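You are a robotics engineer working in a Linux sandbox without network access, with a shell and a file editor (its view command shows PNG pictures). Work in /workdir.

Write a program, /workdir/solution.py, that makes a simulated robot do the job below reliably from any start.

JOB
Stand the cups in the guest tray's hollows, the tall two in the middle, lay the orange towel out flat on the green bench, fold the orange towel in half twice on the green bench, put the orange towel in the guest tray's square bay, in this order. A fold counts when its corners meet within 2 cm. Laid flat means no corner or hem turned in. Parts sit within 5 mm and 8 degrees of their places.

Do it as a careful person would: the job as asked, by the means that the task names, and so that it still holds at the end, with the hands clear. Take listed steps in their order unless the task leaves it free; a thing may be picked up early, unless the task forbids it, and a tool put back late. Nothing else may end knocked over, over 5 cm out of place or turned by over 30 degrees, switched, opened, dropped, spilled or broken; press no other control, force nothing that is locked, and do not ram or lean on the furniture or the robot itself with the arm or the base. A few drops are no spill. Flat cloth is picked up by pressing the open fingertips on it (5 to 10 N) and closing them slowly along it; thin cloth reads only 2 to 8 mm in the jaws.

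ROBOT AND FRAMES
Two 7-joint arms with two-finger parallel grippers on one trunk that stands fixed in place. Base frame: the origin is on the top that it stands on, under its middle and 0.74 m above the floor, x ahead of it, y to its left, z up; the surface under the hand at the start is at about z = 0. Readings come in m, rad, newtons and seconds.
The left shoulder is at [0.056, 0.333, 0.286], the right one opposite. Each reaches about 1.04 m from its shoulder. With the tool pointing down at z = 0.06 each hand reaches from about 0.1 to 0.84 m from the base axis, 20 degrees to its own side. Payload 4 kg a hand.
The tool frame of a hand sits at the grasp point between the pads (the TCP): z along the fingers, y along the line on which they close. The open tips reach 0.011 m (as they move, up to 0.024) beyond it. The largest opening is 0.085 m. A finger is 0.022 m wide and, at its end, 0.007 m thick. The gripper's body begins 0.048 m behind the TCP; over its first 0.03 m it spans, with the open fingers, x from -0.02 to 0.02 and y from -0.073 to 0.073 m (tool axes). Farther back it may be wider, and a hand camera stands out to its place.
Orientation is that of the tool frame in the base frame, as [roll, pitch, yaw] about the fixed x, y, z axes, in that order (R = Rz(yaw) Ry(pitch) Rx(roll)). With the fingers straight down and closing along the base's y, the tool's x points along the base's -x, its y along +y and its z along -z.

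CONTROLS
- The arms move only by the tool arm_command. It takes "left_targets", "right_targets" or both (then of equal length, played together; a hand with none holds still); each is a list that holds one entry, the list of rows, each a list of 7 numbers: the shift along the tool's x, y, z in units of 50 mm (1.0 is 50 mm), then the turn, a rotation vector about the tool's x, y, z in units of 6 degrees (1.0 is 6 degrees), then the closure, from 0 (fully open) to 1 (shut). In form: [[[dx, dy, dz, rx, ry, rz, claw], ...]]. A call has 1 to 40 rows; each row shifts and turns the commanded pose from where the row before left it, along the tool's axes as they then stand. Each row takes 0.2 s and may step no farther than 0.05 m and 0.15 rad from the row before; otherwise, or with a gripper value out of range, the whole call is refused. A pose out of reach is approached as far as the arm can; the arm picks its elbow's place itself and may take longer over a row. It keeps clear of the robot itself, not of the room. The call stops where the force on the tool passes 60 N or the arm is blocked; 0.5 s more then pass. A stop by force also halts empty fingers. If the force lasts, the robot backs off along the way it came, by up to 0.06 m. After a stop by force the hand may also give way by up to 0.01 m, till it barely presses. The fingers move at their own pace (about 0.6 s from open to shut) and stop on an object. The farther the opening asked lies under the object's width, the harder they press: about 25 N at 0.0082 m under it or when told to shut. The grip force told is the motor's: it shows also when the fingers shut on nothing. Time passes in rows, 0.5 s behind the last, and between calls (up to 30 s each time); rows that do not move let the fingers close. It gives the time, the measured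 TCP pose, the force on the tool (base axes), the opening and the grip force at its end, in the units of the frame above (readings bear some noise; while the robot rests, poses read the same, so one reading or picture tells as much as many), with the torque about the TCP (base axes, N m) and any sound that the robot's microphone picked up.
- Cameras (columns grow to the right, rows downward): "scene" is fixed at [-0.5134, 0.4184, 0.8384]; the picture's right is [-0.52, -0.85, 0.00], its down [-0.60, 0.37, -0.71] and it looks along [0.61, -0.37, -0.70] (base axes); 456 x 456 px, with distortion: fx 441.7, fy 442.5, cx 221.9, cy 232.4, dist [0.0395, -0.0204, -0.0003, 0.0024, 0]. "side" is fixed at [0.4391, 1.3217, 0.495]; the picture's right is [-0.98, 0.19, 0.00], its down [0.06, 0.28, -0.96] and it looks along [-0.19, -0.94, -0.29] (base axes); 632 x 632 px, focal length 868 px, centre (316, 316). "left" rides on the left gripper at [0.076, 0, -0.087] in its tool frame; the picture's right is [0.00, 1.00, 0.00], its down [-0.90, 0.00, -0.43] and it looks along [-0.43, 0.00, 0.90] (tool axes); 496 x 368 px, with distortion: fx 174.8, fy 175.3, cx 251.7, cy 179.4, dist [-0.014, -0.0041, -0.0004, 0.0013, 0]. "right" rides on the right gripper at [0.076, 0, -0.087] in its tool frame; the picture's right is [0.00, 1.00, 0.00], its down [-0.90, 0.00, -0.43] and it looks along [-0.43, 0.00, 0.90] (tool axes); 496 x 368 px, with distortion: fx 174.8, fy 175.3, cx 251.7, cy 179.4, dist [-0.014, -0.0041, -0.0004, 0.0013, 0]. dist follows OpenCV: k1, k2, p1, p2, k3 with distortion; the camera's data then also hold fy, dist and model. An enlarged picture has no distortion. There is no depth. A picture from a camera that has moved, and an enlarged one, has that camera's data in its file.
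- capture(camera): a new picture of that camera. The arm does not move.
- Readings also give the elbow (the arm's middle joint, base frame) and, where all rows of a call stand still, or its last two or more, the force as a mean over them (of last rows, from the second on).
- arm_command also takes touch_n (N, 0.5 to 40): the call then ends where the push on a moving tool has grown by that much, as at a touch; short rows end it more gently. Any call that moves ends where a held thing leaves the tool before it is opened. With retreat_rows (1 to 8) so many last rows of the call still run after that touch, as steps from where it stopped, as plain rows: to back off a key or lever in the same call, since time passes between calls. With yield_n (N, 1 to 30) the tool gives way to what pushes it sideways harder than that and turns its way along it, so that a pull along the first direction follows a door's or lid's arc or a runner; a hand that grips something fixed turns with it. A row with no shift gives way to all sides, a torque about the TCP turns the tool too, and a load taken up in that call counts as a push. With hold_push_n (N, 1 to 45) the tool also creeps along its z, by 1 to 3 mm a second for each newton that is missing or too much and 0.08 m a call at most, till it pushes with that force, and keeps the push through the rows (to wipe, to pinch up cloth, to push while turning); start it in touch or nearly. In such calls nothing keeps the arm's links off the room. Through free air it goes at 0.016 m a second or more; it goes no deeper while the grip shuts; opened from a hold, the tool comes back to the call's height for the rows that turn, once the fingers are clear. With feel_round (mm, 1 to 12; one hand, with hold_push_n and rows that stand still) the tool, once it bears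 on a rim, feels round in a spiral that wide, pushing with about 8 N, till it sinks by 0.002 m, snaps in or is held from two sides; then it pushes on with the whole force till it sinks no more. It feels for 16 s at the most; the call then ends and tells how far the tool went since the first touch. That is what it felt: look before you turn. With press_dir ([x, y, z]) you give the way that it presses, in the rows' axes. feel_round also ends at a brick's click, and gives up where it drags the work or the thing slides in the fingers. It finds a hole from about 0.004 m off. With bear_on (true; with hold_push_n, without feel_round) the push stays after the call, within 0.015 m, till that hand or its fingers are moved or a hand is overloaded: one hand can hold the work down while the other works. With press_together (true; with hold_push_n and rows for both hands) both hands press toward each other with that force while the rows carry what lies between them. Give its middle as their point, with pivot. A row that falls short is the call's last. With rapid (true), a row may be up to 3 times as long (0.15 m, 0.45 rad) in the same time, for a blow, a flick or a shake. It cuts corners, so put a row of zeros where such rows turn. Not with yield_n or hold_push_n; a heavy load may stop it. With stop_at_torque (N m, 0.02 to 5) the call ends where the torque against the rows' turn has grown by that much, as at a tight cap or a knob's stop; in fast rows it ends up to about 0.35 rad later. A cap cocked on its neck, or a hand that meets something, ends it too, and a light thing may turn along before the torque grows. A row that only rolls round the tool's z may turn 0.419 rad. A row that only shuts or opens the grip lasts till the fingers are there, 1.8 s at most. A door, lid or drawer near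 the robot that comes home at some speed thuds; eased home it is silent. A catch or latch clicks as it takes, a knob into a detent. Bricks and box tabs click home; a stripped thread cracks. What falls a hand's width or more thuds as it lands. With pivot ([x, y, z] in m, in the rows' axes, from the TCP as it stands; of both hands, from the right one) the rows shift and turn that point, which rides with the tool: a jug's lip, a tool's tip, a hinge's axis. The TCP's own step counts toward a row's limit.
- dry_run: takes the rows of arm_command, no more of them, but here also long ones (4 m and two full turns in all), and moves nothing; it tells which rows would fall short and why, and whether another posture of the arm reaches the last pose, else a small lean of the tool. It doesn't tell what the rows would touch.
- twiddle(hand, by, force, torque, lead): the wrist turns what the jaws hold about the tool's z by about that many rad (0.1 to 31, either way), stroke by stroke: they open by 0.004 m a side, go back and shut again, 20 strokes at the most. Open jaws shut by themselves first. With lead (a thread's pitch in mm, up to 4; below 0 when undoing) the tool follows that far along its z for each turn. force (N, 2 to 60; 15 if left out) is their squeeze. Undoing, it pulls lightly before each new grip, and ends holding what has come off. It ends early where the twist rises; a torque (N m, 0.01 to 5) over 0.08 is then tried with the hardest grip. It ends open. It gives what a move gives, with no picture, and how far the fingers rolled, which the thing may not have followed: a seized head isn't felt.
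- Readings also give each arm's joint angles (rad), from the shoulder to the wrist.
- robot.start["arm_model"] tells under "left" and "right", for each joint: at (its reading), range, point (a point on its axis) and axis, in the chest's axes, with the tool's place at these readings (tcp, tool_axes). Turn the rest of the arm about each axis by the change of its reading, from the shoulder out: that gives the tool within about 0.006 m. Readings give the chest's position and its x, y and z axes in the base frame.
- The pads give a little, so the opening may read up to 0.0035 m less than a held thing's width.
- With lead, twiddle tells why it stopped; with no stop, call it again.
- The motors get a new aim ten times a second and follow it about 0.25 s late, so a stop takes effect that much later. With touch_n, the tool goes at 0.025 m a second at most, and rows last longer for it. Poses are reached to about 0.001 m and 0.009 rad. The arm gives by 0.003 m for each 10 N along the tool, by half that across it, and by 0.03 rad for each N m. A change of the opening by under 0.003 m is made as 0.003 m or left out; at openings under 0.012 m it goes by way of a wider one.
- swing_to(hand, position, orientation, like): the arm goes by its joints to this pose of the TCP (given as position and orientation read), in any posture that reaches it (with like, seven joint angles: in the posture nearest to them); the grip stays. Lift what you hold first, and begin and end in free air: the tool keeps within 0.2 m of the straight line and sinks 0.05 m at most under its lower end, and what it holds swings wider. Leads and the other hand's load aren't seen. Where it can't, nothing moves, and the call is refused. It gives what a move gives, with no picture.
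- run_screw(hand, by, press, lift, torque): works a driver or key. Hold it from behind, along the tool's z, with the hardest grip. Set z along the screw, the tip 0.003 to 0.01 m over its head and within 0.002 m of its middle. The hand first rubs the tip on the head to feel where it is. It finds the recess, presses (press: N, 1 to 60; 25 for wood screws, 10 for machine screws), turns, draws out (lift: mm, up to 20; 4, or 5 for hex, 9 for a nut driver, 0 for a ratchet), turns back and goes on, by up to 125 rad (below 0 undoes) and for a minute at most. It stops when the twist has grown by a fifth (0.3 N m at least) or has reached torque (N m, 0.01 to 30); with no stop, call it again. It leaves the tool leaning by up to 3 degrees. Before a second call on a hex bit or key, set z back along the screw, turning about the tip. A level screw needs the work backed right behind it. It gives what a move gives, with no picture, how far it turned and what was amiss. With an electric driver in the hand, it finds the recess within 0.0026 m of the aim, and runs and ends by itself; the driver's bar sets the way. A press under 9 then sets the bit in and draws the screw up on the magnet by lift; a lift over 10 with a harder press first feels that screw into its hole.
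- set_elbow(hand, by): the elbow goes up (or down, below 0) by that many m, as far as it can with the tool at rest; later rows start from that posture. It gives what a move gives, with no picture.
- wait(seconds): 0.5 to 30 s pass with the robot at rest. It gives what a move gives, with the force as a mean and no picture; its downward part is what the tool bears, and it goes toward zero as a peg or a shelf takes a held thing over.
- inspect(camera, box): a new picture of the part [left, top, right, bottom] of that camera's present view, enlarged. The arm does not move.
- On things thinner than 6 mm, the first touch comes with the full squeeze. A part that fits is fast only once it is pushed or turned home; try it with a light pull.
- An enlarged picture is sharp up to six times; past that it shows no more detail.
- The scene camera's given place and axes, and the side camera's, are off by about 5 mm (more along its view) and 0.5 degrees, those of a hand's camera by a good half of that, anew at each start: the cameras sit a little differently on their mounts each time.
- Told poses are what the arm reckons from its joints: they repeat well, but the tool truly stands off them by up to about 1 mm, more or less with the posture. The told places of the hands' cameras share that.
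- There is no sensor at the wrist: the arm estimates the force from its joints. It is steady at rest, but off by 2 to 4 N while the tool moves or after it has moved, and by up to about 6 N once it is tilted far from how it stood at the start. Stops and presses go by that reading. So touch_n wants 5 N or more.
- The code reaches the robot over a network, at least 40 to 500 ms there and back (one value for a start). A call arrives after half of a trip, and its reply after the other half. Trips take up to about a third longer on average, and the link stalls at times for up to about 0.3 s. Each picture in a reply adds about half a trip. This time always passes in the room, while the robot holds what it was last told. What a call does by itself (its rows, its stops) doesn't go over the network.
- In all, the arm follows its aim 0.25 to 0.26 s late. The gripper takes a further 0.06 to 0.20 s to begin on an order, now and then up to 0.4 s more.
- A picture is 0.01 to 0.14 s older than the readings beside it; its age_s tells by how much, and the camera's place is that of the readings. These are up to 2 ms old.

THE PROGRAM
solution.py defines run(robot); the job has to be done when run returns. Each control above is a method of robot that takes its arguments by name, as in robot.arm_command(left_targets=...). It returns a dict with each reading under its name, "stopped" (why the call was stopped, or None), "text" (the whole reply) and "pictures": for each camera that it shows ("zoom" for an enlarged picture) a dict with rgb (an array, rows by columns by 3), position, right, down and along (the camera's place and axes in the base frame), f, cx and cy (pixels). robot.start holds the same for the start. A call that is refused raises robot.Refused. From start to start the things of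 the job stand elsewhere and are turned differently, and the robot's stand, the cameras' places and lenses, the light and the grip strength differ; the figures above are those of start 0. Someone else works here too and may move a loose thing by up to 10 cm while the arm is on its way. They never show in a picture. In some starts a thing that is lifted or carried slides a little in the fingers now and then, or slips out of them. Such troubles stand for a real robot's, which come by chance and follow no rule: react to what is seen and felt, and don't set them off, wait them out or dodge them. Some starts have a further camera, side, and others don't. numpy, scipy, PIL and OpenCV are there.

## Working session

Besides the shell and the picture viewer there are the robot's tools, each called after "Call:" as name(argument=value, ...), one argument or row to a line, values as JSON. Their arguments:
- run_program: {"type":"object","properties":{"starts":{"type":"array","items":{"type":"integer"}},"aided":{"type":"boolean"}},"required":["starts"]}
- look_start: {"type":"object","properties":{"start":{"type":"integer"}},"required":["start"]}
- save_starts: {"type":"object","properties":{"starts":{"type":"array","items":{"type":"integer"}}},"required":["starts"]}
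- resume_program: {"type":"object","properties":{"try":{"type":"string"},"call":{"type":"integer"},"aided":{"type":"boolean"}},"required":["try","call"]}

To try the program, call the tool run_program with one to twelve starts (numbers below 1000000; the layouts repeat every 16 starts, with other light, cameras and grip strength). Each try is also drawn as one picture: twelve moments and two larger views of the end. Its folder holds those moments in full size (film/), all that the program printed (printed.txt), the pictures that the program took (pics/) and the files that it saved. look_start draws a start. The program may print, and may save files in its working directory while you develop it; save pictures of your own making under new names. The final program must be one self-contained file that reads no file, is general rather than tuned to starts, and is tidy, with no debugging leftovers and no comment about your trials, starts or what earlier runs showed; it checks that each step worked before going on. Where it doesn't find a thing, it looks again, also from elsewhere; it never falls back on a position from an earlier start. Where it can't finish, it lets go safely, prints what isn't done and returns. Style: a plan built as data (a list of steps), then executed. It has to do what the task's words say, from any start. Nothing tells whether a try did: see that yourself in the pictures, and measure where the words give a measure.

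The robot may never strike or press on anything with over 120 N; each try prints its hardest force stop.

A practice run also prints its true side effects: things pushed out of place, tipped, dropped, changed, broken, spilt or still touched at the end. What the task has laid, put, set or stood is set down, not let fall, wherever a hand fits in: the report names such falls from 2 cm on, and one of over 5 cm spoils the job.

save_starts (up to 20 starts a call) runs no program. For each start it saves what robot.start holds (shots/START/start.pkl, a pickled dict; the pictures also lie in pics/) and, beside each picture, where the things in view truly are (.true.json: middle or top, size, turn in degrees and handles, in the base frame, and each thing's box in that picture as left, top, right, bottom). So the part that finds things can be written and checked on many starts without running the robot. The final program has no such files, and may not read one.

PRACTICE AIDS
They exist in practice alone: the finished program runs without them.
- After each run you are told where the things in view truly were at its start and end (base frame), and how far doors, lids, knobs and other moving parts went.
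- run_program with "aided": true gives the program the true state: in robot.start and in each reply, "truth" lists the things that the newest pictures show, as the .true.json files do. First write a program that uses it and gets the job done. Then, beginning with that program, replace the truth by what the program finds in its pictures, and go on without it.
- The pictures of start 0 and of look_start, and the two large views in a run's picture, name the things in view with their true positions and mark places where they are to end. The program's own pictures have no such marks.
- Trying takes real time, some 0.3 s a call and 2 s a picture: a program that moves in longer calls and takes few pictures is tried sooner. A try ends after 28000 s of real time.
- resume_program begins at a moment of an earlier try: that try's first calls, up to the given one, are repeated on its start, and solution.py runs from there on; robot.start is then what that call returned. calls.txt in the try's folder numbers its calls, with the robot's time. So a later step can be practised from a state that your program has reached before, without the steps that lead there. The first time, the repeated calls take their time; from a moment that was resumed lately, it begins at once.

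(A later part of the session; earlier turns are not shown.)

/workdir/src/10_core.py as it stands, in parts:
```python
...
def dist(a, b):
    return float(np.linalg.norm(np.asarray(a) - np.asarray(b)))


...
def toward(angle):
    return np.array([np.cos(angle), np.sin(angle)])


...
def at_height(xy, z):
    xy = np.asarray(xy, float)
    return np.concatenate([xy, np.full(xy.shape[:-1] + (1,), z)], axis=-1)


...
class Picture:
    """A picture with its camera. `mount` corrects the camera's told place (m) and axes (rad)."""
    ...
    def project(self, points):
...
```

```bash
cd /workdir; cat dev/fold_midline.py; echo ------; cat dev/devhead.py; echo ------; cat dev/e17lib.py; echo -----; cat dev/e19.py; echo -----; cat dev/e20.py; cat dev/mk2.sh dev/sh.sh
```

```text
# ---------------------------------------------------------------- folding the towel

AHEAD, LEFT = np.eye(2)
RUN_UP = 0.2                         # how far a hanging fold is dragged as it is laid down


def from_side(quad, way):
    """The quad's corners, starting with those of the side that faces this way."""
    return np.roll(quad, -np.argmax((quad + np.roll(quad, -1, 0)) @ way), 0)


def folding_way(grip, way, end, low):
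    """The poses that lift a pinched middle line till both halves hang, and lay them down toward `way`."""
    top = TOWEL_SIDE / 2 - grip.opening / 2
    last = grip.but(xy=end, opening=0.0, heading=grip.heading + wrap(bearing(way) + np.pi / 2 - grip.heading, np.pi))
    laying = [last.shifted(-way * run).but(z=z) for run, z in (
        (RUN_UP, top + 0.012), (0.17, top - 0.004), (0.12, top - 0.018), (0.06, 0.45 * top), (0.02, low + 0.008), (0, low))]
    return [grip, grip.but(opening=0.0).blend(laying[0], 0.3).but(z=0.08)] + laying


def let_fall(rig, hands, way, wipe, opening=0.03):
    """Open the jaws, and wipe the fold over toward `way` with the finger that is behind it."""
    apart = {h: rig.pose[h].shifted(way * 0.003).but(opening=opening) for h in hands}
    rig.move({h: [rig.pose[h].blend(p, 0.5), p, p, p.shifted(way * wipe, 0.004), p.shifted(way * wipe).but(z=0.06),
                  p.shifted(way * wipe).but(z=0.11)] for h, p in apart.items()}, step=0.015)


def lay_over(rig, ways, way):
    rig.move({h: poses[1:3] for h, poses in ways.items()}, step=0.025)
    gaps(rig, 'hang', way)  # DEV
    rig.move({h: poses[3:] for h, poses in ways.items()}, step=0.02)
    gaps(rig, 'laid', way)  # DEV
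    let_fall(rig, ways, way, 0.035)


def fold_once(job):
    """Both hands pinch the ends of the middle line. The hem that was smoothed last goes underneath."""
    rig, way = job.rig, AHEAD * (job.laid.onward if job.laid else -1)
    a, b, c, d = from_side(job.towel.quad, -LEFT)
    ends = {"right": (a + b) / 2, "left": (c + d) / 2}
    line = unit(ends["left"] - ends["right"])
    back = leftward(line) * np.sign(leftward(line) @ -way)
    half = dist(*ends.values()) / 2 - 0.02
    ways = rig.fit_all({h: folding_way(Pose(ends[h] - SIDE[h] * 0.02 * line + 0.004 * back, 0.0, bearing(line), 0.036),
                                       way, job.work + 0.065 * way + SIDE[h] * half * LEFT, 0.012) for h in HANDS})
    if len(pinch(rig, together(ways, 0), both_fingers(HANDS))) < 2:
        return smooth_out(rig, {h: 0.04 for h in HANDS}, both_fingers(HANDS))
    job.laid = Laid(job.work + 0.065 * way, way[0], False)
    lay_over(rig, ways, way)


def fold_again(job, opening=0.069, depth=0.005, closing=0.005, shift=0.004):
    """The left hand pinches the middle of the strip through both layers, and lays it down toward the tray."""
    rig = job.rig
    a, b, c, d = from_side(job.towel.quad, AHEAD * job.laid.onward)
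    length = unit(b - a + c - d) * job.laid.onward
    middle = (a + b + c + d) / 4
    middle = middle + (((c + d) / 2 - middle) @ length - shift) * length
    grip = Pose(middle + 0.004 * unit(a + b - c - d), 0.0, bearing(length) - np.pi / 2, opening)
    ways = rig.fit_all({"left": folding_way(grip, LEFT, np.array([job.tray.bay[0], job.work[1] + 0.07]), 0.014)})
    pinch(rig, together(ways, 0), both_fingers(ways), 2, depth, closing)
    if not 2.3 * LAYER < rig.width("left") < 5 * LAYER:
        smooth_out(rig, {"left": opening + 0.006}, both_fingers(ways), 2)
        return False
    lay_over(rig, ways, LEFT)
    return True


def carry_to_bay(job, depth=0.035):
    """Take the packet by its fold and draw it over the tray's rim into the bay."""
    rig = job.rig
    a, b, _, _ = from_side(job.towel.quad, LEFT)
    inward, opening = leftward(unit(b - a)), depth + 0.012
    grip = Pose((a + b) / 2 + inward * (depth - opening / 2), 0.0, bearing(-inward) - np.pi / 2, opening)
    lifted = grip.shifted(inward * opening / 2 + 0.02 * LEFT).but(z=0.045, opening=0.0)
    end = Pose(job.tray.bay + LEFT * (0.069 - 0.6 * depth), 0.021, 0.0, 0.0)
    way = rig.fit_all({"left": [grip, lifted] + [end.shifted(-LEFT * run).but(z=z) for run, z in (
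        (0.2, 0.055), (0.08, 0.05), (0.02, 0.027), (0, 0.021))]})["left"]
    pinch(rig, {"left": way[0]}, {"left": inward}, 4)
    rig.go("left", *way[1:], step=0.02)
    let_fall(rig, ["left"], LEFT, 0.02, 0.026)
------

# ---- dev only
import os, time, pickle
def note(*a):
    with open('log.txt','a') as f: print(*[np.round(x,4).tolist() if isinstance(x,np.ndarray) else round(x,4) if isinstance(x,float) else x for x in a],file=f)
def note_reply(rig,control,r):
    if control in('capture','inspect'): return
    ex={k:v for k,v in r.items() if not k.startswith(('left_','right_','chest','left joints','right joints','stopped in')) and k not in('text','t','pictures','truth','stopped')}
    note('  t',r.get('t'),control[:3],*[f"| {h[0]} {np.round(r[h+'_position'],4).tolist()} F{r[h+'_force']} w{r[h+'_width']} g{r[h+'_gripper_force']} ez{r[h+'_elbow'][2]:.2f} q{np.round(r[h+'_joint angles'],1).tolist()}".replace(', ',',') for h in HANDS],str(r['stopped'] or '')[:90],str(ex or '')[:300])
def true_towel(rig):
    t=[t for t in rig.state.get('truth',[]) if t['name']=='orange towel']; return t[0] if t else None
def show(rig,tag=''):
    t=true_towel(rig)
    if t: note('TOWEL',tag,t['own_corners'],t['lies_open'],t['top_z'])
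COUNT=[0]
def save_view(tag,view,marks=(),rig=None,lines=()):
    COUNT[0]+=1
    im=np.ascontiguousarray(np.clip(view.rgb*view.seen[...,None],0,255).astype(np.uint8)[...,::-1])
    px=lambda p:tuple(int(round(v)) for v in ((np.asarray(p[:2])-view.origin)/view.cell)[::-1])
    for p in marks: cv2.circle(im,px(p),4,(255,255,255),1)
    for a,b in lines: cv2.line(im,px(a),px(b),(255,255,0),1)
    t=rig and true_towel(rig)
    if t:
        for p in t['own_corners']: cv2.circle(im,px(p),2,(255,0,0),-1)
    cv2.imwrite(f'v{COUNT[0]:02d}_{tag}.png',im)
    d=dict(view.picture.data); d['truth']=t; d['used']=(view.picture.position,view.picture.axes); d['origin']=view.origin; d['shape']=view.seen.shape
    pickle.dump(d,open(f'v{COUNT[0]:02d}_{tag}.pkl','wb'))
------
def variant(): return int(os.getcwd().split('start')[-1].split('/')[0].split('_')[0])
def gaps(rig,tag,way=np.array([0,1.])):
    t=true_towel(rig); C=np.array(t['own_corners']); note('GAPS',tag,'along',np.round(1000*C[:,:2]@way).astype(int),'across',np.round(1000*C[:,:2]@leftward(way)).astype(int),t['lies_open'],t['top_z'],'z',np.round(1000*C[:,2]).astype(int))
class T:
    def covers(self,grid,m): return np.all(np.abs(grid-self.c)<np.array([0.132,0.122])+m,axis=-1)
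TRAY=T()
class Job:
    def __init__(s,robot):
        if 'left' not in robot.start['pictures']: robot.start['pictures']['left']=robot.capture(camera='left')['pictures']['left']
        s.rig=Rig(robot); c=TRAY.c=np.array({6:[.37,.23],9:[.37,.38],11:[.42,.28]}.get(variant()%16,[.42,.23])); s.tray=TRAY; TRAY.bay=c+[0.032,0]
        s.work=np.array([min(0.43,c[0]+0.04),min(0.0,c[1]-0.31)]); s.laid=None; s.missed=[]; s.off=np.zeros(2)
    def allows(s,p): return not TRAY.covers(p.xy,0.03) and all(dist(p.xy,m)>0.009 for m in s.missed)
    def look(s,c,half=0.2,tag='s',z=0.003):
        rig=s.rig; rig.park('right')
        for _ in range(3):
            at=np.array([min(c[0]+0.02,0.5),max(c[1],-0.12)])
            rig.travel({'left':rig.fit('left',[Pose(at,0.33,0.0 if at[1]<0.2 else 0.7)])[0]})
            P=rig.close_up(square(c,half,0)); v=TopView(P,c,half+0.03,z); o=find_towel(v,TRAY)
            if o.whole: break
            c=o.centre
        if tag=='s' and o.area<0.035: v=TopView(P,c,half+0.03,0.012); o=find_towel(v,TRAY)
        show(rig,tag); save_view(tag,v,o.line[o.tips()],rig); s.towel=o
        if tag=='s': note('AREA',o.area,o.sides,o.lacks,true_towel(rig)['lies_open'])
SHOT=[0]
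def snap(rig,tag,cam,c,half=0.07):
    """enlarged picture of a camera round a 3D point"""
    if cam in HANDS:
        p,R=rig.measured(cam); s=(np.asarray(c)-p-R@CAMERA_PLACE)@R@CAMERA_AXES; f,cx,cy,W,H=175,250,182,496,368
    else:
        P=Picture(pickle.load(open(f'/workdir/shots/{variant()%16}/start.pkl','rb'))['pictures'][cam]); s=(np.asarray(c)-P.position)@P.axes; f=P.focal[0]; cx,cy=P.centre; H,W=P.rgb.shape[:2]
    u=np.array([cx,cy])+f*s[:2]/s[2]; r=half*f/s[2]
    box=[int(np.clip(v,0,n)) for v,n in zip((u[0]-r,u[1]-0.75*r,u[0]+r,u[1]+0.75*r),(W,H,W,H))]
    d=rig.robot.inspect(camera=cam,box=box)['pictures']['zoom']; im=cv2.resize(np.asarray(d['rgb'])[...,::-1],(400,300),interpolation=cv2.INTER_AREA)
    cv2.putText(im,tag,(3,14),0,0.5,(255,0,0),1); cv2.imwrite(f'p{SHOT[0]:02d}_{tag}.png',im); SHOT[0]+=1
def run(robot):
    try: main(robot)
    except Exception:
        import traceback; note(traceback.format_exc()); print('failed')
-----
def flatten(job,N=9,corner=None):
    best=0; idle=0; rig=job.rig; hems=0
    for k in range(N+1):
        o=job.towel
        if o.lacks.max()<0.009 and o.area>0.0715 and o.sides.min()>(0.262 if hems<2 else 0.255): return True
        if k==N: return False
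        idle=0 if o.area>best+0.003 else idle+1; best=max(best,o.area)
        ways=None
        if corner is None and (idle<3 or job.missed):
            for edge in likely_edges(o,job.laid):
                ways=plan_spread(rig,edge,job.work,job.allows)
                if ways: break
        if ways:
            G=together(ways,0); note('EDGE',edge.clean,rig.gap(ways),G); save_view('plan',o.view,[p.xy for p in G.values()],rig,[[o.line[i] for i in edge.ends.values()]])
            spread(job,edge,ways); hems+=edge.clean
        else:
            tips=sorted(o.tips(),key=(lambda i:o.angles(14)[i]) if corner is None else lambda i:dist(o.line[i],corner)); note('HANGOUT'); save_view('plan',o.view,[o.line[tips[0]]],rig)
            hang_out(job,tips); best=0
            if not job.missed: corner=None
        job.look(job.work)
def shift(job):
    o=job.towel; o.__dict__['quad']=o.quad+job.off
def main(robot):
    job=Job(robot); rig=job.rig; K=variant(); rig.unwind(); job.look(np.array(true_towel(rig)['centre'][:2]),0.16)
    if not flatten(job): return
    C=np.array(true_towel(rig)['own_corners'])[:,:2]; job.off=C.mean(0)-job.towel.corners.mean(0); note('OFF',job.off); shift(job)
    f=[0.11,0.17,0.23][K%3]; note('VAR',f); centre=job.towel.centre
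    fold_over(rig,job.towel.quad,AHEAD,{'left':f,'right':1-f},1); job.look(centre+[0.04,0],0.18,'fold1'); gaps(rig,'1',AHEAD); shift(job)
    fold_over(rig,job.towel.quad,-LEFT,{'left':0.4},2); job.look(centre+[0.068,-0.068],0.14,'fold2',0.006); gaps(rig,'2',LEFT); note('LACK',job.towel.lacks)
    shift(job); carry_to_bay(job); gaps(rig,'bay',LEFT); bay=TRAY.bay; note('BAY',np.array(true_towel(rig)['centre'][:2])-bay)
    rig.travel({'left':rig.fit('left',[Pose(bay,0.25,0.7)])[0]}); save_view('bay',TopView(rig.close_up(square(bay,0.14,0)),bay,0.16,0.008),(),rig)
-----
def untuck(job,k):
    rig=job.rig; o=job.towel; corner=o.quad[k]; inward=unit(o.centre-corner)
    grip=Pose(o.corners[k]+0.04*inward,0.0,bearing(inward),PINCH); shut=grip.but(opening=0.0)
    ways={h:rig.fit(h,[grip,shut.but(z=0.04),shut.shifted(0.004*inward).but(z=0.022),shut.shifted(0.024*inward).but(z=0.003),shut.shifted(-0.012*inward).but(z=0.002)]) for h in HANDS}
    h='left' if ways['left'] else 'right'; w=ways[h]; note('HAND',h,w[0].heading,w[0].lean); look=at_height(o.corners[k],0.01)
    if not pinch(rig,{h:w[0]},both_fingers([h])): return
    for p,tag in zip(w[1:],('up','mid','down','out')):
        rig.go(h,p,step=0.008); gaps(rig,tag); snap(rig,tag,'side',look,0.06)
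    smooth_out(rig,{h:PINCH},both_fingers([h])); gaps(rig,'free'); snap(rig,'free','side',look,0.06)
def main(robot):
    job=Job(robot); rig=job.rig; job.look(job.work); gaps(rig,'start')
    untuck(job,job.towel.lacks.argmax()); job.look(job.work)
#!/bin/bash
cd /workdir; dev/mk.sh src/30_outline.py src/40_cloth.py src/45_spread.py src/50_fold.py dev/e17lib.py "$@"
#!/bin/bash
# show last run's log and montage
cd /workdir; d=$(ls -d runs/* | tail -${1:-1}); for x in $d; do echo "== $x"; grep -vE "^(  t|TOWEL|G )" $x/log.txt | cut -c1-220; done
python3 - $d <<'P'
import sys,glob
from PIL import Image
rows=[sorted(glob.glob(d+'/p*.png'))+sorted(glob.glob(d+'/v*.png')) for d in sys.argv[1:]]
n=min(7,max(len(r) for r in rows)); rows=[r[i:i+n] for r in rows for i in range(0,len(r),n)]; w,h=280,210
W=Image.new('RGB',(n*w,len(rows)*h))
for j,r in enumerate(rows):
    for i,f in enumerate(r):
        im=Image.open(f).convert('RGB')
        if '/v' in f:
            a,b=im.size; q=min(a//2,160) if 'fold1' in f else 130; im=im.crop((a//2-q,b//2-q*3//4,a//2+q,b//2+q*3//4))
        W.paste(im.resize((w,h),Image.LANCZOS),(i*w,j*h))
W.save('/workdir/tmp/m.png')
P
```

```bash
cd /workdir; cat dev/sum9.py dev/callno.py dev/passes.py dev/seq.py dev/pack.py dev/fake.py dev/fk2.py tmp/truth.py; ls shots/0 shots/0/pics; cat shots/0/pics/000_left.true.json | head -80
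```

```text
import sys,re,ast,numpy as np,glob
run=sys.argv[1]
for d in sorted(glob.glob(f'/workdir/runs/{run}_start*'),key=lambda d:int(d.split('start')[1])):
    out=[d.split('start')[1]+':']; L=open(d+'/log.txt').read().split('\n')
    for l in L:
        if l.startswith('HELD'): out.append('H'+'/'.join(str(round(1e3*x,1)) for x in ast.literal_eval(l[5:])))
        if l.startswith('AREA'):
            m=re.match(r'AREA (\S+) (\[.*?\]) (\[.*?\]) (\S+)',l); out.append(f"A{m[1][3:]}(L{min(ast.literal_eval(m[2]))*1e3:.0f},c{max(ast.literal_eval(m[3]))*1e3:.0f},{m[4]})")
        if l.startswith(('IRON','HANGOUT')): out.append(l.lower())
        if l.startswith('LACK'): out.append(f'lack{max(ast.literal_eval(l[5:]))*1e3:.0f}')
        if l.startswith('VAR'): out.append('\n    '+l)
        m=re.match(r'GAPS (\S+) along (\[.*?\]) across (\[.*?\]) (\S+) (\S+)',l)
        if m:
            C=np.array([ast.literal_eval(m[2]),ast.literal_eval(m[3])]).T; D=np.linalg.norm(C[:,None]-C,axis=-1)
            g=np.sort(D,axis=1)[:,1].max() if D.max()>150 else D.max(); out.append(f"{m[1]}={g:.0f}"+(f"(z{float(m[5])*1e3:.0f})" if m[1] in('1','2','bay') else ''))
        if l.startswith('BAY'): out.append(l)
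        if 'Error' in l or 'Trouble:' in l: out.append('!!'+l[-60:]+' :: '+[x for x in L if x.startswith('  t')][-1][-230:])
    print(*out)
import sys,glob
run,tag=sys.argv[1:3]
for d in sorted(glob.glob(f'/workdir/runs/{run}_start*'),key=lambda d:int(d.split('start')[1])):
    t=None; out=[]; calls=[l.split() for l in open(d+'/calls.txt') if l[0].isdigit()]
    for l in open(d+'/log.txt'):
        if l.startswith('  t'): t=float(l.split()[1])
        if l.startswith('TOWEL '+tag+' '): out.append(next((f'{c[0]}({c[1]}s)' for c in calls if float(c[1])>t and c[3]=='inspect'),None))
    print(d.split('/')[-1],out)
import sys,re,ast,glob,numpy as np
run=sys.argv[1]
for k in sys.argv[2].split(','):
    print('==',k); last=''
    for l in open(f'/workdir/runs/{run}_start{k}/log.txt'):
        if l.startswith('EDGE'):
            l=l.replace('np.float64','').replace('array','')
            P=re.findall(r'xy=\(\[(.*?)\]\).*?heading=\(?([-\d.e]+).*?lean=\(?([-\d.e]+)',l)
            print(' ',l.split()[1],*[f"{np.round([float(x) for x in p[0].split(',')],3).tolist()} h{np.degrees(float(p[1])):.0f} lean{np.degrees(float(p[2])):.0f} |" for p in P],end=' ')
        if l.startswith('HELD'): print(l.strip(),end=' ')
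        if l.startswith('TOWEL released'): print('ends',re.findall(r'\| \w (\[.*?\])',last),'\n     ',l.strip()[15:])
        if l.startswith('  t'): last=l
from PIL import Image,ImageDraw
import glob,sys
run=sys.argv[1]; ks=sys.argv[2].split(','); pats=sys.argv[3].split(','); n=int(sys.argv[4]); S=int(sys.argv[5]) if len(sys.argv)>5 else 250; half=int(sys.argv[6]) if len(sys.argv)>6 else 200
W=Image.new('RGB',(n*S,len(ks)*S))
for r,k in enumerate(ks):
    fs=[f for f in sorted(glob.glob(f'/workdir/runs/{run}_start{k}/v*.png')) if f[:-4].split('_')[-1] in pats]
    for i,f in enumerate(fs[:n]):
        im=Image.open(f).convert('RGB'); w,h=im.size; q=min(half,w//2); im=im.crop((w//2-q,h//2-q,w//2+q,h//2+q)).resize((S,S),Image.LANCZOS); ImageDraw.Draw(im).text((2,2),k+' '+f.split('/')[-1][:-4],fill=(0,0,255)); W.paste(im,(S*i,S*r))
W.save('/workdir/tmp/m.png')
import sys,glob
from PIL import Image,ImageDraw
run,tags=sys.argv[1],sys.argv[2].split(','); S=int(sys.argv[3]) if len(sys.argv)>3 else 240; q=int(sys.argv[4]) if len(sys.argv)>4 else 125
D=sorted(glob.glob(f'/workdir/runs/{run}_start*'),key=lambda d:int(d.split('start')[1])); n=min(6,len(D))
W=Image.new('RGB',(n*S,S*len(tags)*((len(D)+5)//6)))
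for i,d in enumerate(D):
    for j,t in enumerate(tags):
        fs=sorted(glob.glob(f'{d}/v*_{t}.png'))
        if not fs: continue
        im=Image.open(fs[-1]).convert('RGB'); w,h=im.size; im=im.crop((w//2-q,h//2-q,w//2+q,h//2+q)).resize((S,S),Image.LANCZOS); ImageDraw.Draw(im).text((2,2),d.split('start')[1]+' '+t,fill=(0,0,255)); W.paste(im,(S*(i%6),S*(j+len(tags)*(i//6))))
W.save('/workdir/tmp/m.png')
"""A kinematics-free stand-in for the robot, to catch plain bugs before a run."""
import pickle,numpy as np,sys,os,json
from scipy.spatial.transform import Rotation as R
class Refused(Exception): pass
class Fake:
    Refused=Refused
    def __init__(s,k,views=()):
        s.start=pickle.load(open(f'/workdir/shots/{k}/start.pkl','rb')); s.st={k:v for k,v in s.start.items() if k!='pictures'}; s.views=list(views); s.t=0
    def reply(s,**k): return {**s.st,'stopped':None,'text':'','t':round(s.t,1),'pictures':{},**k}
    def arm_command(s,left_targets=None,right_targets=None,**o):
        if left_targets and right_targets: assert len(left_targets[0])==len(right_targets[0])
        for h,T in(('left',left_targets),('right',right_targets)):
            if not T: continue
            assert 1<=len(T[0])<=40
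            p=np.array(s.st[h+'_position']); A=R.from_euler('xyz',s.st[h+'_orientation'])
            for n,r in enumerate(T[0]):
                if o.get('touch_n') and n>4: break
                assert np.linalg.norm(r[:3])<=1.0 and np.linalg.norm(r[3:6])*np.radians(6)<=0.15,(r,)
                p=p+A.apply(np.array(r[:3])*0.05); y0=A.as_euler('ZYX')[0]; A=A*R.from_rotvec(np.radians(6)*np.array(r[3:6]))
            s.st[h+'_position']=p.tolist(); s.st[h+'_orientation']=A.as_euler('xyz').tolist(); s.st[h+'_width']=max(0.085*(1-r[6]),0.009); q=list(s.st[h+'_joint angles']); q[4]=0
            sd=1 if h=='left' else -1; hd=np.arctan2(*(-A.as_matrix()[1::-1,0])); q[6]=np.pi-(sd*(hd-np.arctan2(p[1]-0.33*sd,p[0]-0.06)))%(2*np.pi); s.st[h+'_joint angles']=q
        s.t+=0.2*len((left_targets or right_targets)[0])+0.5
        return s.reply(stopped='touch' if o.get('touch_n') else None)
    def set_elbow(s,**k): return s.reply()
    def wait(s,**k): return s.reply()
    def swing_to(s,hand,position,orientation,like): s.st[hand+'_position']=position; s.st[hand+'_orientation']=orientation; s.st[hand+'_joint angles']=like; return s.reply()
    def capture(s,camera): return s.reply(pictures={camera:s.start['pictures'][camera]})
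    def inspect(s,camera,box):
        d=pickle.load(open(s.views.pop(0),'rb'))
        if d.get('truth'): s.st['truth']=[d['truth']]
        return s.reply(pictures={'zoom':d})
import sys,os,time; sys.path[:0]=['/workdir','/workdir/dev']
import solution,fake,glob,pickle
os.makedirs('/workdir/tmp/fk_start5',exist_ok=True); os.chdir('/workdir/tmp/fk_start5'); open('log.txt','w')
R='/workdir/runs/018_start8/'; s=sorted(glob.glob(R+'v*_s.pkl')); f=[glob.glob(R+f'v*{t}.pkl')[0] for t in('fold1','fold2','bay')]
v=s+[f[0]]*3+[f[1]]+sorted(glob.glob('/workdir/runs/018_start0/v*_s.pkl'))[2:4]+s[-1:]+[f[0]]*3+f[1:]
r=fake.Fake(5,v); r.start['truth']=r.st['truth']=[pickle.load(open(v[0],'rb'))['truth']]; t=time.time()
solution.run(r); os.system("grep -v '^  t\\|^TOWEL\\|^GAPS\\|^HELD\\|^AREA' log.txt | cut -c1-400"); print(time.time()-t)
import json,glob,sys
def truth(s):
    out=[];seen=set()
    for f in sorted(glob.glob(f'/workdir/shots/{s}/pics/*.true.json')):
        for t in json.load(open(f))['things']:
            k=(t['name'],str(t.get('centre',t.get('top'))))
            if k not in seen: seen.add(k); out.append(t)
    return out
if __name__=='__main__':
  for s in range(16):
    print('---',s)
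    T=truth(s)
    print(' cups',[(t['name'][0],t['centre'][:2]) for t in T if 'cup' in t['name']], set((t['name'][0],*t['size']) for t in T if 'cup' in t['name']))
    for t in T:
        if 'cup' in t['name']: continue
        if 'towel' in t['name']: print('  ',t['name'],t.get('centre'),t.get('own_corners'),t.get('lies_open'),t.get('top_z'))
        else: print('  ',t['name'],t.get('centre',t.get('top')),t['size'],t['yaw'])
shots/0:
pics
start.pkl

shots/0/pics:
000_left.json
000_left.png
000_left.true.json
000_right.json
000_right.png
000_right.true.json
000_scene.json
000_scene.png
000_scene.true.json
000_side.json
000_side.png
000_side.true.json
{"time_s": 0.0, "things": [{"name": "low tasting cup", "centre": [0.213, 0.237, 0.014], "size": [0.048, 0.048, 0.028], "yaw": -147.0, "tilt": 0, "foot_top_z": [0.0, 0.028], "box": [165, -37, 204, 5]}, {"name": "tall aroma cup", "centre": [0.025, 0.18, 0.025], "size": [0.036, 0.036, 0.05], "yaw": -79.0, "tilt": 0, "foot_top_z": [0.0, 0.05]}, {"name": "tall aroma cup", "centre": [0.1, 0.132, 0.025], "size": [0.036, 0.036, 0.05], "yaw": 3.0, "tilt": 0, "foot_top_z": [0.0, 0.05]}, {"name": "low tasting cup", "centre": [0.183, 0.085, 0.014], "size": [0.048, 0.048, 0.028], "yaw": -44.0, "tilt": 0, "foot_top_z": [0.0, 0.028], "box": [59, -30, 94, -14]}, {"name": "orange towel", "centre": [0.408, -0.195, 0.019], "corners": [[0.329, -0.248, 0.001], [0.371, -0.287, 0.018], [0.531, -0.185, 0.01], [0.412, -0.095, 0.037]], "top_z": 0.061, "own_corners": [[0.423, -0.109, 0.002], [0.378, -0.175, 0.001], [0.329, -0.248, 0.001], [0.531, -0.185, 0.01]], "lies_open": 0.24, "box": [-23, 107, 34, 187]}, {"name": "green bench", "top": [0.345, -0.195, 0.0], "size": [1.18, 0.78], "yaw": -90.0}, {"name": "guest tray's square bay", "top": [0.452, 0.23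, 0.006], "size": [0.22, 0.18], "yaw": -90.0}, {"name": "guest tray", "centre": [0.42, 0.23, 0.009], "size": [0.244, 0.264, 0.018], "yaw": -90.0, "tilt": 0, "foot_top_z": [0.0, 0.018], "box": [109, 46, 269, 198]}, {"name": "red tape gun", "centre": [0.254, 0.552, 0.029], "size": [0.307, 0.125, 0.058], "yaw": 5.0, "tilt": 0, "foot_top_z": [0.0, 0.058], "handles": [[0.162, 0.527, 0.029]], "box": [344, -36, 474, 136]}]}
```

```bash
cd /workdir; python3 tmp/truth.py | grep -E "^---|cups|guest tray |tape|bench" | cut -c1-220; python3 - <<'P'
from PIL import Image
W=Image.new('RGB',(1500,1100))
for i,k in enumerate((0,6,9)):
    for j,c in enumerate(('scene','left')):
        im=Image.open(f'/workdir/shots/{k}/pics/000_{c}.png').convert('RGB'); W.paste(im,(500*i,460*j))
W=W.crop((0,0,1500,830)); W.save('/workdir/tmp/m.png')
P
```

```text
--- 0
 cups [('l', [0.213, 0.237]), ('t', [0.025, 0.18]), ('t', [0.1, 0.132]), ('l', [0.183, 0.085])] {('l', 0.048, 0.048, 0.028), ('t', 0.036, 0.036, 0.05)}
   green bench [0.345, -0.195, 0.0] [1.18, 0.78] -90.0
   guest tray [0.42, 0.23, 0.009] [0.244, 0.264, 0.018] -90.0
   red tape gun [0.254, 0.552, 0.029] [0.307, 0.125, 0.058] 5.0
--- 1
 cups [('l', [0.133, 0.248]), ('t', [0.181, -0.034]), ('t', [0.242, 0.065]), ('l', [0.092, 0.129])] {('l', 0.048, 0.048, 0.028), ('t', 0.036, 0.036, 0.05)}
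   green bench [0.345, -0.195, 0.0] [1.18, 0.78] -90.0
   guest tray [0.42, 0.23, 0.009] [0.244, 0.264, 0.018] -90.0
   red tape gun [0.254, 0.552, 0.029] [0.307, 0.125, 0.058] 5.0
--- 2
 cups [('l', [0.198, 0.125]), ('t', [0.091, 0.174]), ('t', [0.287, 0.072]), ('l', [0.204, 0.282])] {('l', 0.048, 0.048, 0.028), ('t', 0.036, 0.036, 0.05)}
   green bench [0.345, -0.195, 0.0] [1.18, 0.78] -90.0
   guest tray [0.42, 0.23, 0.009] [0.244, 0.264, 0.018] -90.0
   red tape gun [0.254, 0.552, 0.029] [0.307, 0.125, 0.058] 5.0
--- 3
 cups [('l', [0.157, 0.306]), ('t', [0.23, 0.166]), ('t', [0.235, 0.059]), ('l', [0.072, 0.091])] {('l', 0.048, 0.048, 0.028), ('t', 0.036, 0.036, 0.05)}
   green bench [0.345, -0.195, 0.0] [1.18, 0.78] -90.0
   guest tray [0.42, 0.23, 0.009] [0.244, 0.264, 0.018] -90.0
   red tape gun [0.253, 0.552, 0.029] [0.307, 0.125, 0.058] 5.0
--- 4
 cups [('l', [0.155, 0.342]), ('t', [0.181, 0.006]), ('t', [0.198, 0.269]), ('l', [0.084, 0.056])] {('l', 0.048, 0.048, 0.028), ('t', 0.036, 0.036, 0.05)}
   green bench [0.345, -0.195, 0.0] [1.18, 0.78] -90.0
   guest tray [0.42, 0.23, 0.009] [0.244, 0.264, 0.018] -90.0
   red tape gun [0.253, 0.552, 0.029] [0.307, 0.125, 0.058] 5.0
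--- 5
 cups [('l', [0.167, 0.231]), ('t', [0.241, 0.295]), ('t', [0.087, 0.063]), ('l', [0.18, 0.015])] {('l', 0.048, 0.048, 0.028), ('t', 0.036, 0.036, 0.05)}
   green bench [0.345, -0.195, 0.0] [1.18, 0.78] -90.0
   guest tray [0.42, 0.23, 0.009] [0.244, 0.264, 0.018] -90.0
   red tape gun [0.253, 0.552, 0.029] [0.307, 0.125, 0.058] 5.0
--- 6
 cups [('l', [0.107, -0.014]), ('t', [0.186, 0.227]), ('t', [0.198, 0.129]), ('l', [0.073, 0.232])] {('l', 0.048, 0.048, 0.028), ('t', 0.036, 0.036, 0.05)}
   green bench [0.295, -0.195, 0.0] [1.18, 0.78] -90.0
   guest tray [0.37, 0.23, 0.009] [0.244, 0.264, 0.018] -90.0
--- 7
 cups [('l', [0.118, 0.148]), ('t', [0.139, 0.065]), ('t', [0.193, 0.358]), ('l', [0.233, 0.195])] {('l', 0.048, 0.048, 0.028), ('t', 0.036, 0.036, 0.05)}
   green bench [0.345, -0.195, 0.0] [1.18, 0.78] -90.0
   guest tray [0.42, 0.23, 0.009] [0.244, 0.264, 0.018] -90.0
   red tape gun [0.253, 0.552, 0.029] [0.307, 0.125, 0.058] 5.0
--- 8
 cups [('l', [0.143, 0.087]), ('t', [0.12, 0.219]), ('t', [0.179, -0.005]), ('l', [0.161, 0.307])] {('l', 0.048, 0.048, 0.028), ('t', 0.036, 0.036, 0.05)}
   green bench [0.345, -0.195, 0.0] [1.18, 0.78] -90.0
   guest tray [0.42, 0.23, 0.009] [0.244, 0.264, 0.018] -90.0
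   red tape gun [0.254, 0.552, 0.029] [0.307, 0.125, 0.058] 5.0
--- 9
 cups [('l', [0.191, 0.261]), ('t', [0.0, 0.462]), ('t', [0.106, 0.231]), ('l', [0.168, 0.39])] {('l', 0.048, 0.048, 0.028), ('t', 0.036, 0.036, 0.05)}
   green bench [0.295, -0.045, 0.0] [1.18, 0.78] -90.0
   red tape gun [0.204, 0.702, 0.029] [0.307, 0.125, 0.058] 5.0
   guest tray [0.37, 0.38, 0.009] [0.244, 0.264, 0.018] -90.0
--- 10
 cups [('l', [0.24, 0.305]), ('t', [0.233, 0.245]), ('t', [0.215, 0.121]), ('l', [0.048, 0.151])] {('l', 0.048, 0.048, 0.028), ('t', 0.036, 0.036, 0.05)}
   green bench [0.345, -0.195, 0.0] [1.18, 0.78] -90.0
   guest tray [0.42, 0.23, 0.009] [0.244, 0.264, 0.018] -90.0
--- 11
 cups [('l', [0.223, 0.268]), ('t', [0.183, 0.14]), ('t', [0.124, 0.246]), ('l', [0.176, 0.352])] {('l', 0.048, 0.048, 0.028), ('t', 0.036, 0.036, 0.05)}
   green bench [0.345, -0.145, 0.0] [1.18, 0.78] -90.0
   guest tray [0.42, 0.28, 0.009] [0.244, 0.264, 0.018] -90.0
   red tape gun [0.254, 0.602, 0.029] [0.307, 0.125, 0.058] 5.0
--- 12
 cups [('l', [0.135, 0.227]), ('t', [0.118, 0.045]), ('t', [0.281, 0.069]), ('l', [0.179, 0.119])] {('l', 0.048, 0.048, 0.028), ('t', 0.036, 0.036, 0.05)}
   green bench [0.345, -0.195, 0.0] [1.18, 0.78] -90.0
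   guest tray [0.42, 0.23, 0.009] [0.244, 0.264, 0.018] -90.0
   red tape gun [0.254, 0.552, 0.029] [0.307, 0.125, 0.058] 5.0
--- 13
 cups [('l', [0.24, 0.276]), ('t', [0.108, 0.136]), ('t', [0.174, 0.03]), ('l', [0.16, 0.224])] {('l', 0.048, 0.048, 0.028), ('t', 0.036, 0.036, 0.05)}
   green bench [0.345, -0.195, 0.0] [1.18, 0.78] -90.0
   guest tray [0.42, 0.23, 0.009] [0.244, 0.264, 0.018] -90.0
   red tape gun [0.254, 0.552, 0.029] [0.307, 0.125, 0.058] 5.0
--- 14
 cups [('l', [0.164, 0.329]), ('t', [0.222, 0.184]), ('t', [0.168, 0.004]), ('l', [0.08, 0.18])] {('l', 0.048, 0.048, 0.028), ('t', 0.036, 0.036, 0.05)}
   green bench [0.345, -0.195, 0.0] [1.18, 0.78] -90.0
   guest tray [0.42, 0.23, 0.009] [0.244, 0.264, 0.018] -90.0
   red tape gun [0.253, 0.552, 0.029] [0.307, 0.125, 0.058] 5.0
--- 15
 cups [('l', [0.245, 0.298]), ('t', [0.085, 0.063]), ('t', [0.151, 0.117]), ('l', [0.176, 0.314])] {('l', 0.048, 0.048, 0.028), ('t', 0.036, 0.036, 0.05)}
   green bench [0.345, -0.195, 0.0] [1.18, 0.78] -90.0
   guest tray [0.42, 0.23, 0.009] [0.244, 0.264, 0.018] -90.0
   red tape gun [0.254, 0.552, 0.029] [0.307, 0.125, 0.058] 5.0
```

View /workdir/tmp/m.png

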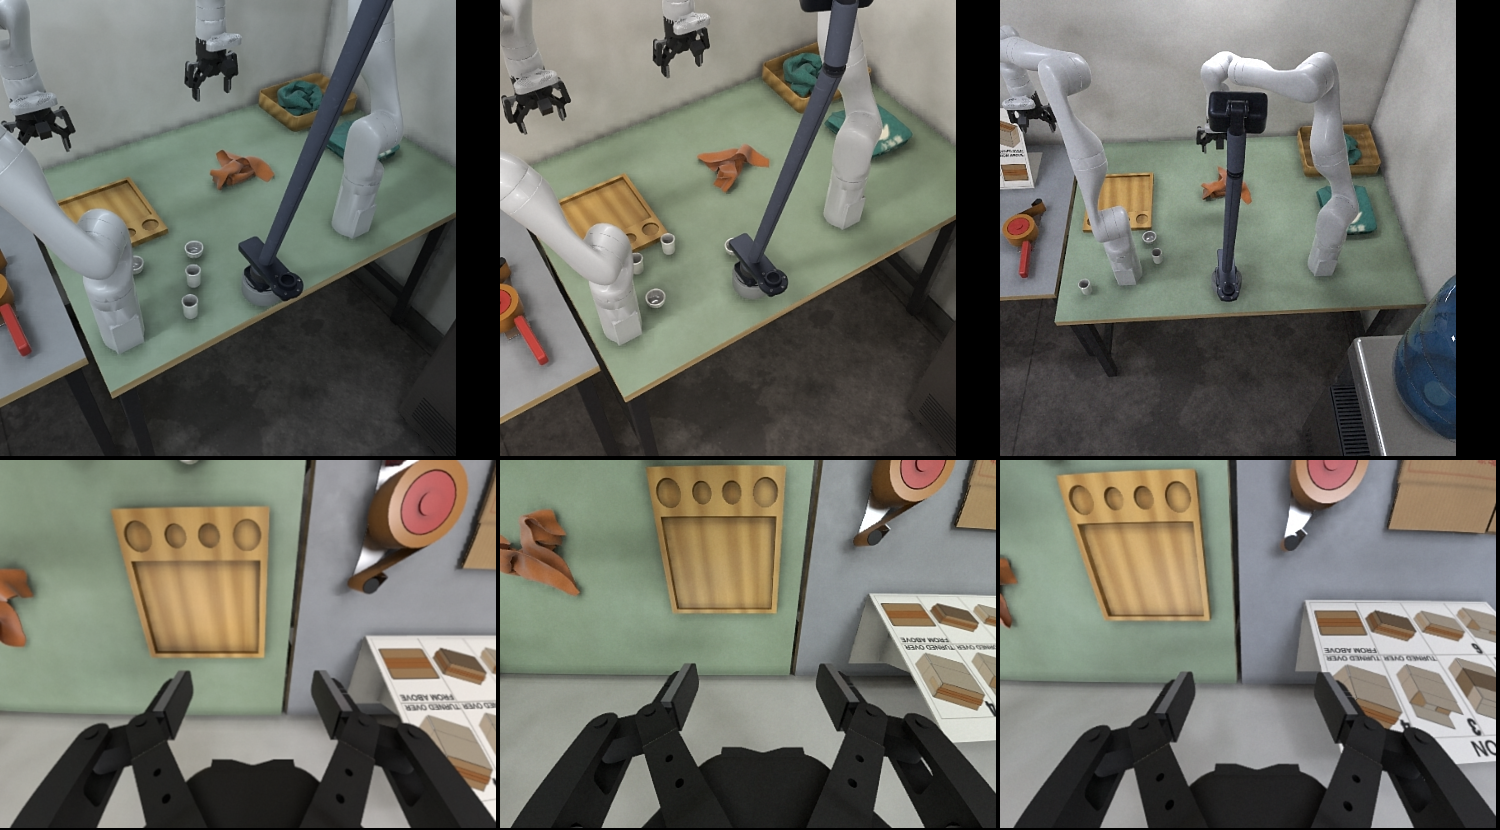

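```bash
cd /workdir; python3 - <<'P'
import pickle,numpy as np,json
from PIL import Image
W=Image.new('RGB',(1500,900))
i=0
for k in range(16):
    s=pickle.load(open(f'shots/{k}/start.pkl','rb'))
    print(k,list(s['pictures']),np.round(s['pictures']['scene']['position'],2),s['left_position'],s['right_position'])
    if 'side' in s['pictures'] and i<2:
        W.paste(Image.fromarray(s['pictures']['side']['rgb']).resize((750,750)),(750*i,0)); i+=1
W.crop((0,0,1500,750)).save('tmp/m.png')
print(s['arm_model']['left'])
P
ls runs/022_start0/pics | head; head -30 runs/022_start0/calls.txt
```

```text
0 ['scene', 'right', 'left', 'side'] [-0.51  0.42  0.84] [0.4353, 0.3256, 0.2514] [0.4432, -0.124, 0.2771]
1 ['scene', 'right', 'left', 'side'] [0.08 0.49 1.14] [0.4662, 0.2805, 0.2613] [0.4356, -0.148, 0.2564]
2 ['scene', 'right', 'left', 'side'] [0.29 0.74 0.94] [0.4582, 0.3754, 0.3029] [0.4392, -0.1361, 0.2718]
3 ['scene', 'right', 'left', 'side'] [0.51 0.61 1.07] [0.561, 0.4197, 0.2585] [0.4519, -0.0882, 0.2818]
4 ['scene', 'right', 'left', 'side'] [0.55 0.67 1.45] [0.4955, 0.2962, 0.2783] [0.4554, -0.0639, 0.2724]
5 ['scene', 'right', 'left', 'side'] [-0.06  0.44  1.14] [0.4525, 0.301, 0.2638] [0.4432, -0.1234, 0.2493]
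6 ['scene', 'right', 'left', 'side'] [-0.68  0.5   1.22] [0.4545, 0.2983, 0.3235] [0.4528, -0.0751, 0.336]
7 ['scene', 'right', 'left', 'side'] [0.56 1.13 0.96] [0.3805, 0.2585, 0.3452] [0.4466, -0.1092, 0.2452]
8 ['scene', 'right', 'left', 'side'] [0.59 1.03 1.08] [0.4776, 0.2591, 0.2961] [0.5362, -0.0896, 0.2501]
9 ['scene', 'right', 'left', 'side'] [-0.76  0.06  1.39] [0.4495, 0.6003, 0.3063] [0.3765, 0.0057, 0.2563]
10 ['scene', 'right', 'left', 'side'] [0.36 0.86 0.76] [0.4643, 0.2824, 0.3324] [0.3729, -0.048, 0.3041]
11 ['scene', 'right', 'left', 'side'] [0.3  0.8  0.95] [0.4087, 0.4424, 0.2996] [0.3758, 0.0083, 0.3291]
12 ['scene', 'right', 'left', 'side'] [-0.63  0.49  1.22] [0.4401, 0.3189, 0.2417] [0.4294, -0.1623, 0.3304]
13 ['scene', 'right', 'left', 'side'] [0.5  0.93 1.24] [0.3717, 0.2707, 0.3367] [0.3659, -0.0871, 0.3436]
14 ['scene', 'right', 'left', 'side'] [0.58 0.9  1.25] [0.4558, 0.296, 0.3178] [0.4489, -0.0999, 0.2729]
15 ['scene', 'right', 'left', 'side'] [-0.81  1.05  1.24] [0.5641, 0.3981, 0.2434] [0.4529, -0.0803, 0.3078]
{'at': [0.32498, 0.60336, 0.80372, 1.38649, -0.43389, 1.33116, -2.65168], 'range': [[-3.05433, 3.05433], [-2.19911, 2.19911], [-3.05433, 3.05433], [0.03491, 2.53073], [-3.05433, 3.05433], [-2.04204, 2.04204], [-3.05433, 3.05433]], 'point': [[0.06, 0.33, -0.1283], [0.0617, 0.3351, 0.0], [0.1769, 0.303, 0.1733], [0.2922, 0.2595, 0.3439], [0.4729, 0.3496, 0.2921], [0.5638, 0.398, 0.267], [0.5641, 0.3979, 0.0996]], 'axis': [[0.0, 0.0, -1.0], [0.3193, 0.9477, 0.0], [0.5377, -0.1812, 0.8234], [-0.3402, 0.847, 0.4085], [0.8569, 0.4581, -0.2362], [-0.4715, 0.8819, -0.0001], [0.001, 0.0005, -1.0]], 'slides': [False, False, False, False, False, False, False], 'tcp': [0.5642, 0.398, -0.0425], 'tool_axes': [[-1.0, -0.0011, -0.001], [-0.0011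, 1.0, 0.0005], [0.001, 0.0005, -1.0]]}
000_left.json
000_left.png
000_right.json
000_right.png
000_scene.json
000_scene.png
000_side.json
000_side.png
005_zoom.json
005_zoom.png
1 3.5 s arm_command
2 7.4 s arm_command
3 9.8 s set_elbow
4 10.2 s inspect
5 14.5 s arm_command
6 17.5 s arm_command
7 19.4 s arm_command
8 22.4 s arm_command
9 25.1 s arm_command
10 28.0 s arm_command
11 31.7 s arm_command
12 32.1 s inspect
13 35.4 s arm_command
14 38.4 s arm_command
15 40.3 s arm_command
16 43.2 s arm_command
17 47.2 s arm_command
18 50.6 s arm_command
19 55.5 s arm_command
20 58.1 s arm_command
21 61.6 s arm_command
22 64.5 s arm_command
23 64.9 s inspect
24 68.8 s arm_command
25 72.3 s arm_command
26 74.2 s arm_command
27 77.1 s arm_command
28 81.6 s arm_command
29 86.5 s arm_command
30 89.2 s arm_command
```

View /workdir/tmp/m.png

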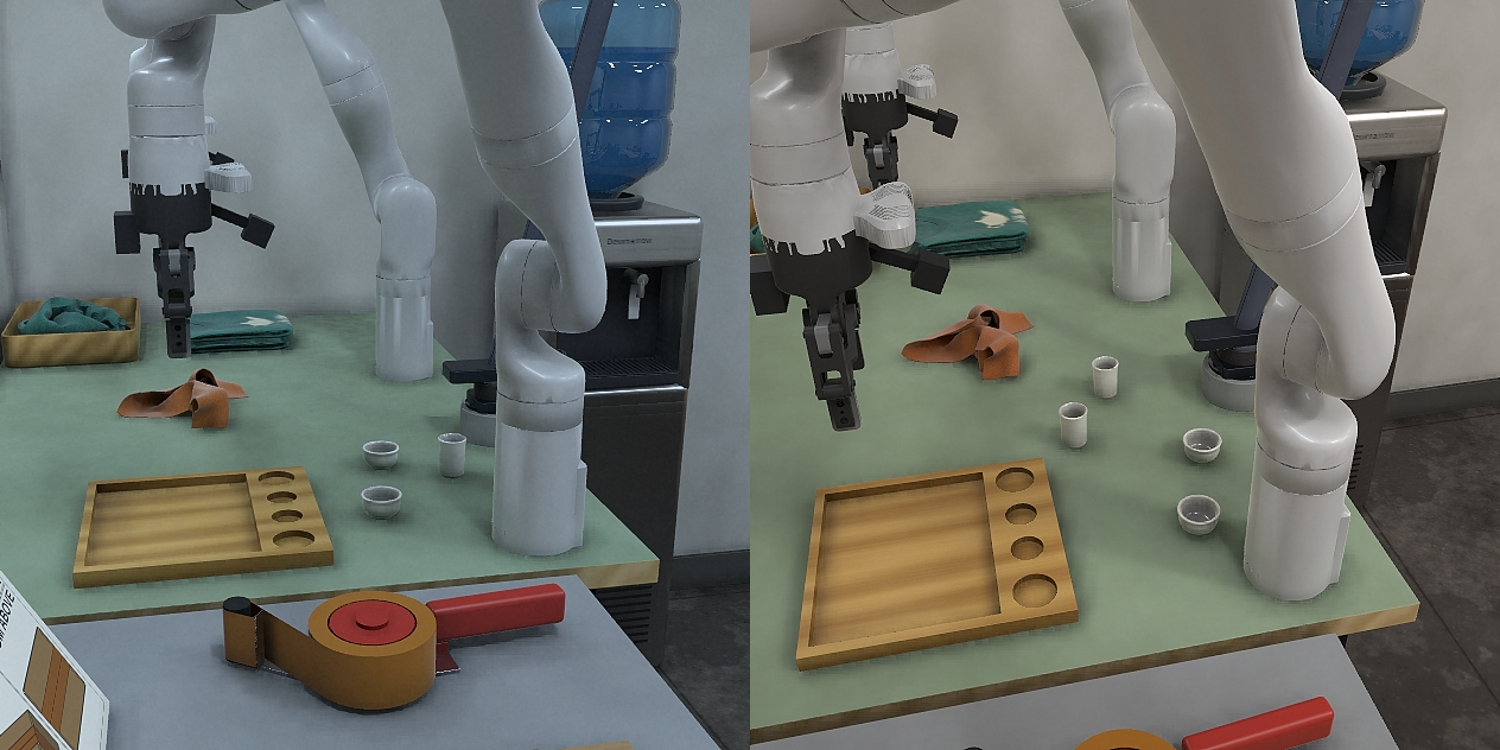

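```bash
cd /workdir; cat > tmp/mast.py <<'P'
import pickle,numpy as np,cv2,sys
exec(open('src/10_core.py').read())
tiles=[]
def ring(c,r,z): return at_height(np.array(c)+r*toward(np.linspace(0,2*np.pi,40)).T,z)
for k,cam in ((0,'side'),(1,'side'),(1,'scene'),(2,'scene'),(4,'scene'),(5,'scene'),(0,'scene'),(9,'scene')):
    d=pickle.load(open(f'shots/{k}/start.pkl','rb'))['pictures'][cam]; P=Picture(d)
    c=P.project(np.array([0.0,0,0.12])); h=int(0.17*P.focal[0]/dist(P.position,[0,0,.1])); S=375/(2*h)
    M=np.array([[S,0,187-S*c[0]],[0,S,187-S*c[1]]]); im=cv2.warpAffine(np.ascontiguousarray(d['rgb'][...,::-1]),M,(375,375),flags=cv2.INTER_CUBIC); im=np.clip(im*1.5,0,255).astype(np.uint8)
    def line(p,col): cv2.polylines(im,[np.round((P.project(np.array(p,float))-c)*S+187).astype(np.int32)],False,col,1)
    line(ring((0,0),0.05,0),(0,255,255)); line([[0,0,0],[0,0,0.3]],(0,255,255))
    for z in (0.085,0.11): line([[0.07,0.025,z],[0.07,-0.025,z],[-0.02,-0.025,z],[-0.02,0.025,z],[0.07,0.025,z]],(0,0,255))
    tiles.append(im)
cv2.imwrite('tmp/m.png',np.vstack([np.hstack(tiles[:4]),np.hstack(tiles[4:])]))
P
python3 tmp/mast.py
```

```text
(no output)
```

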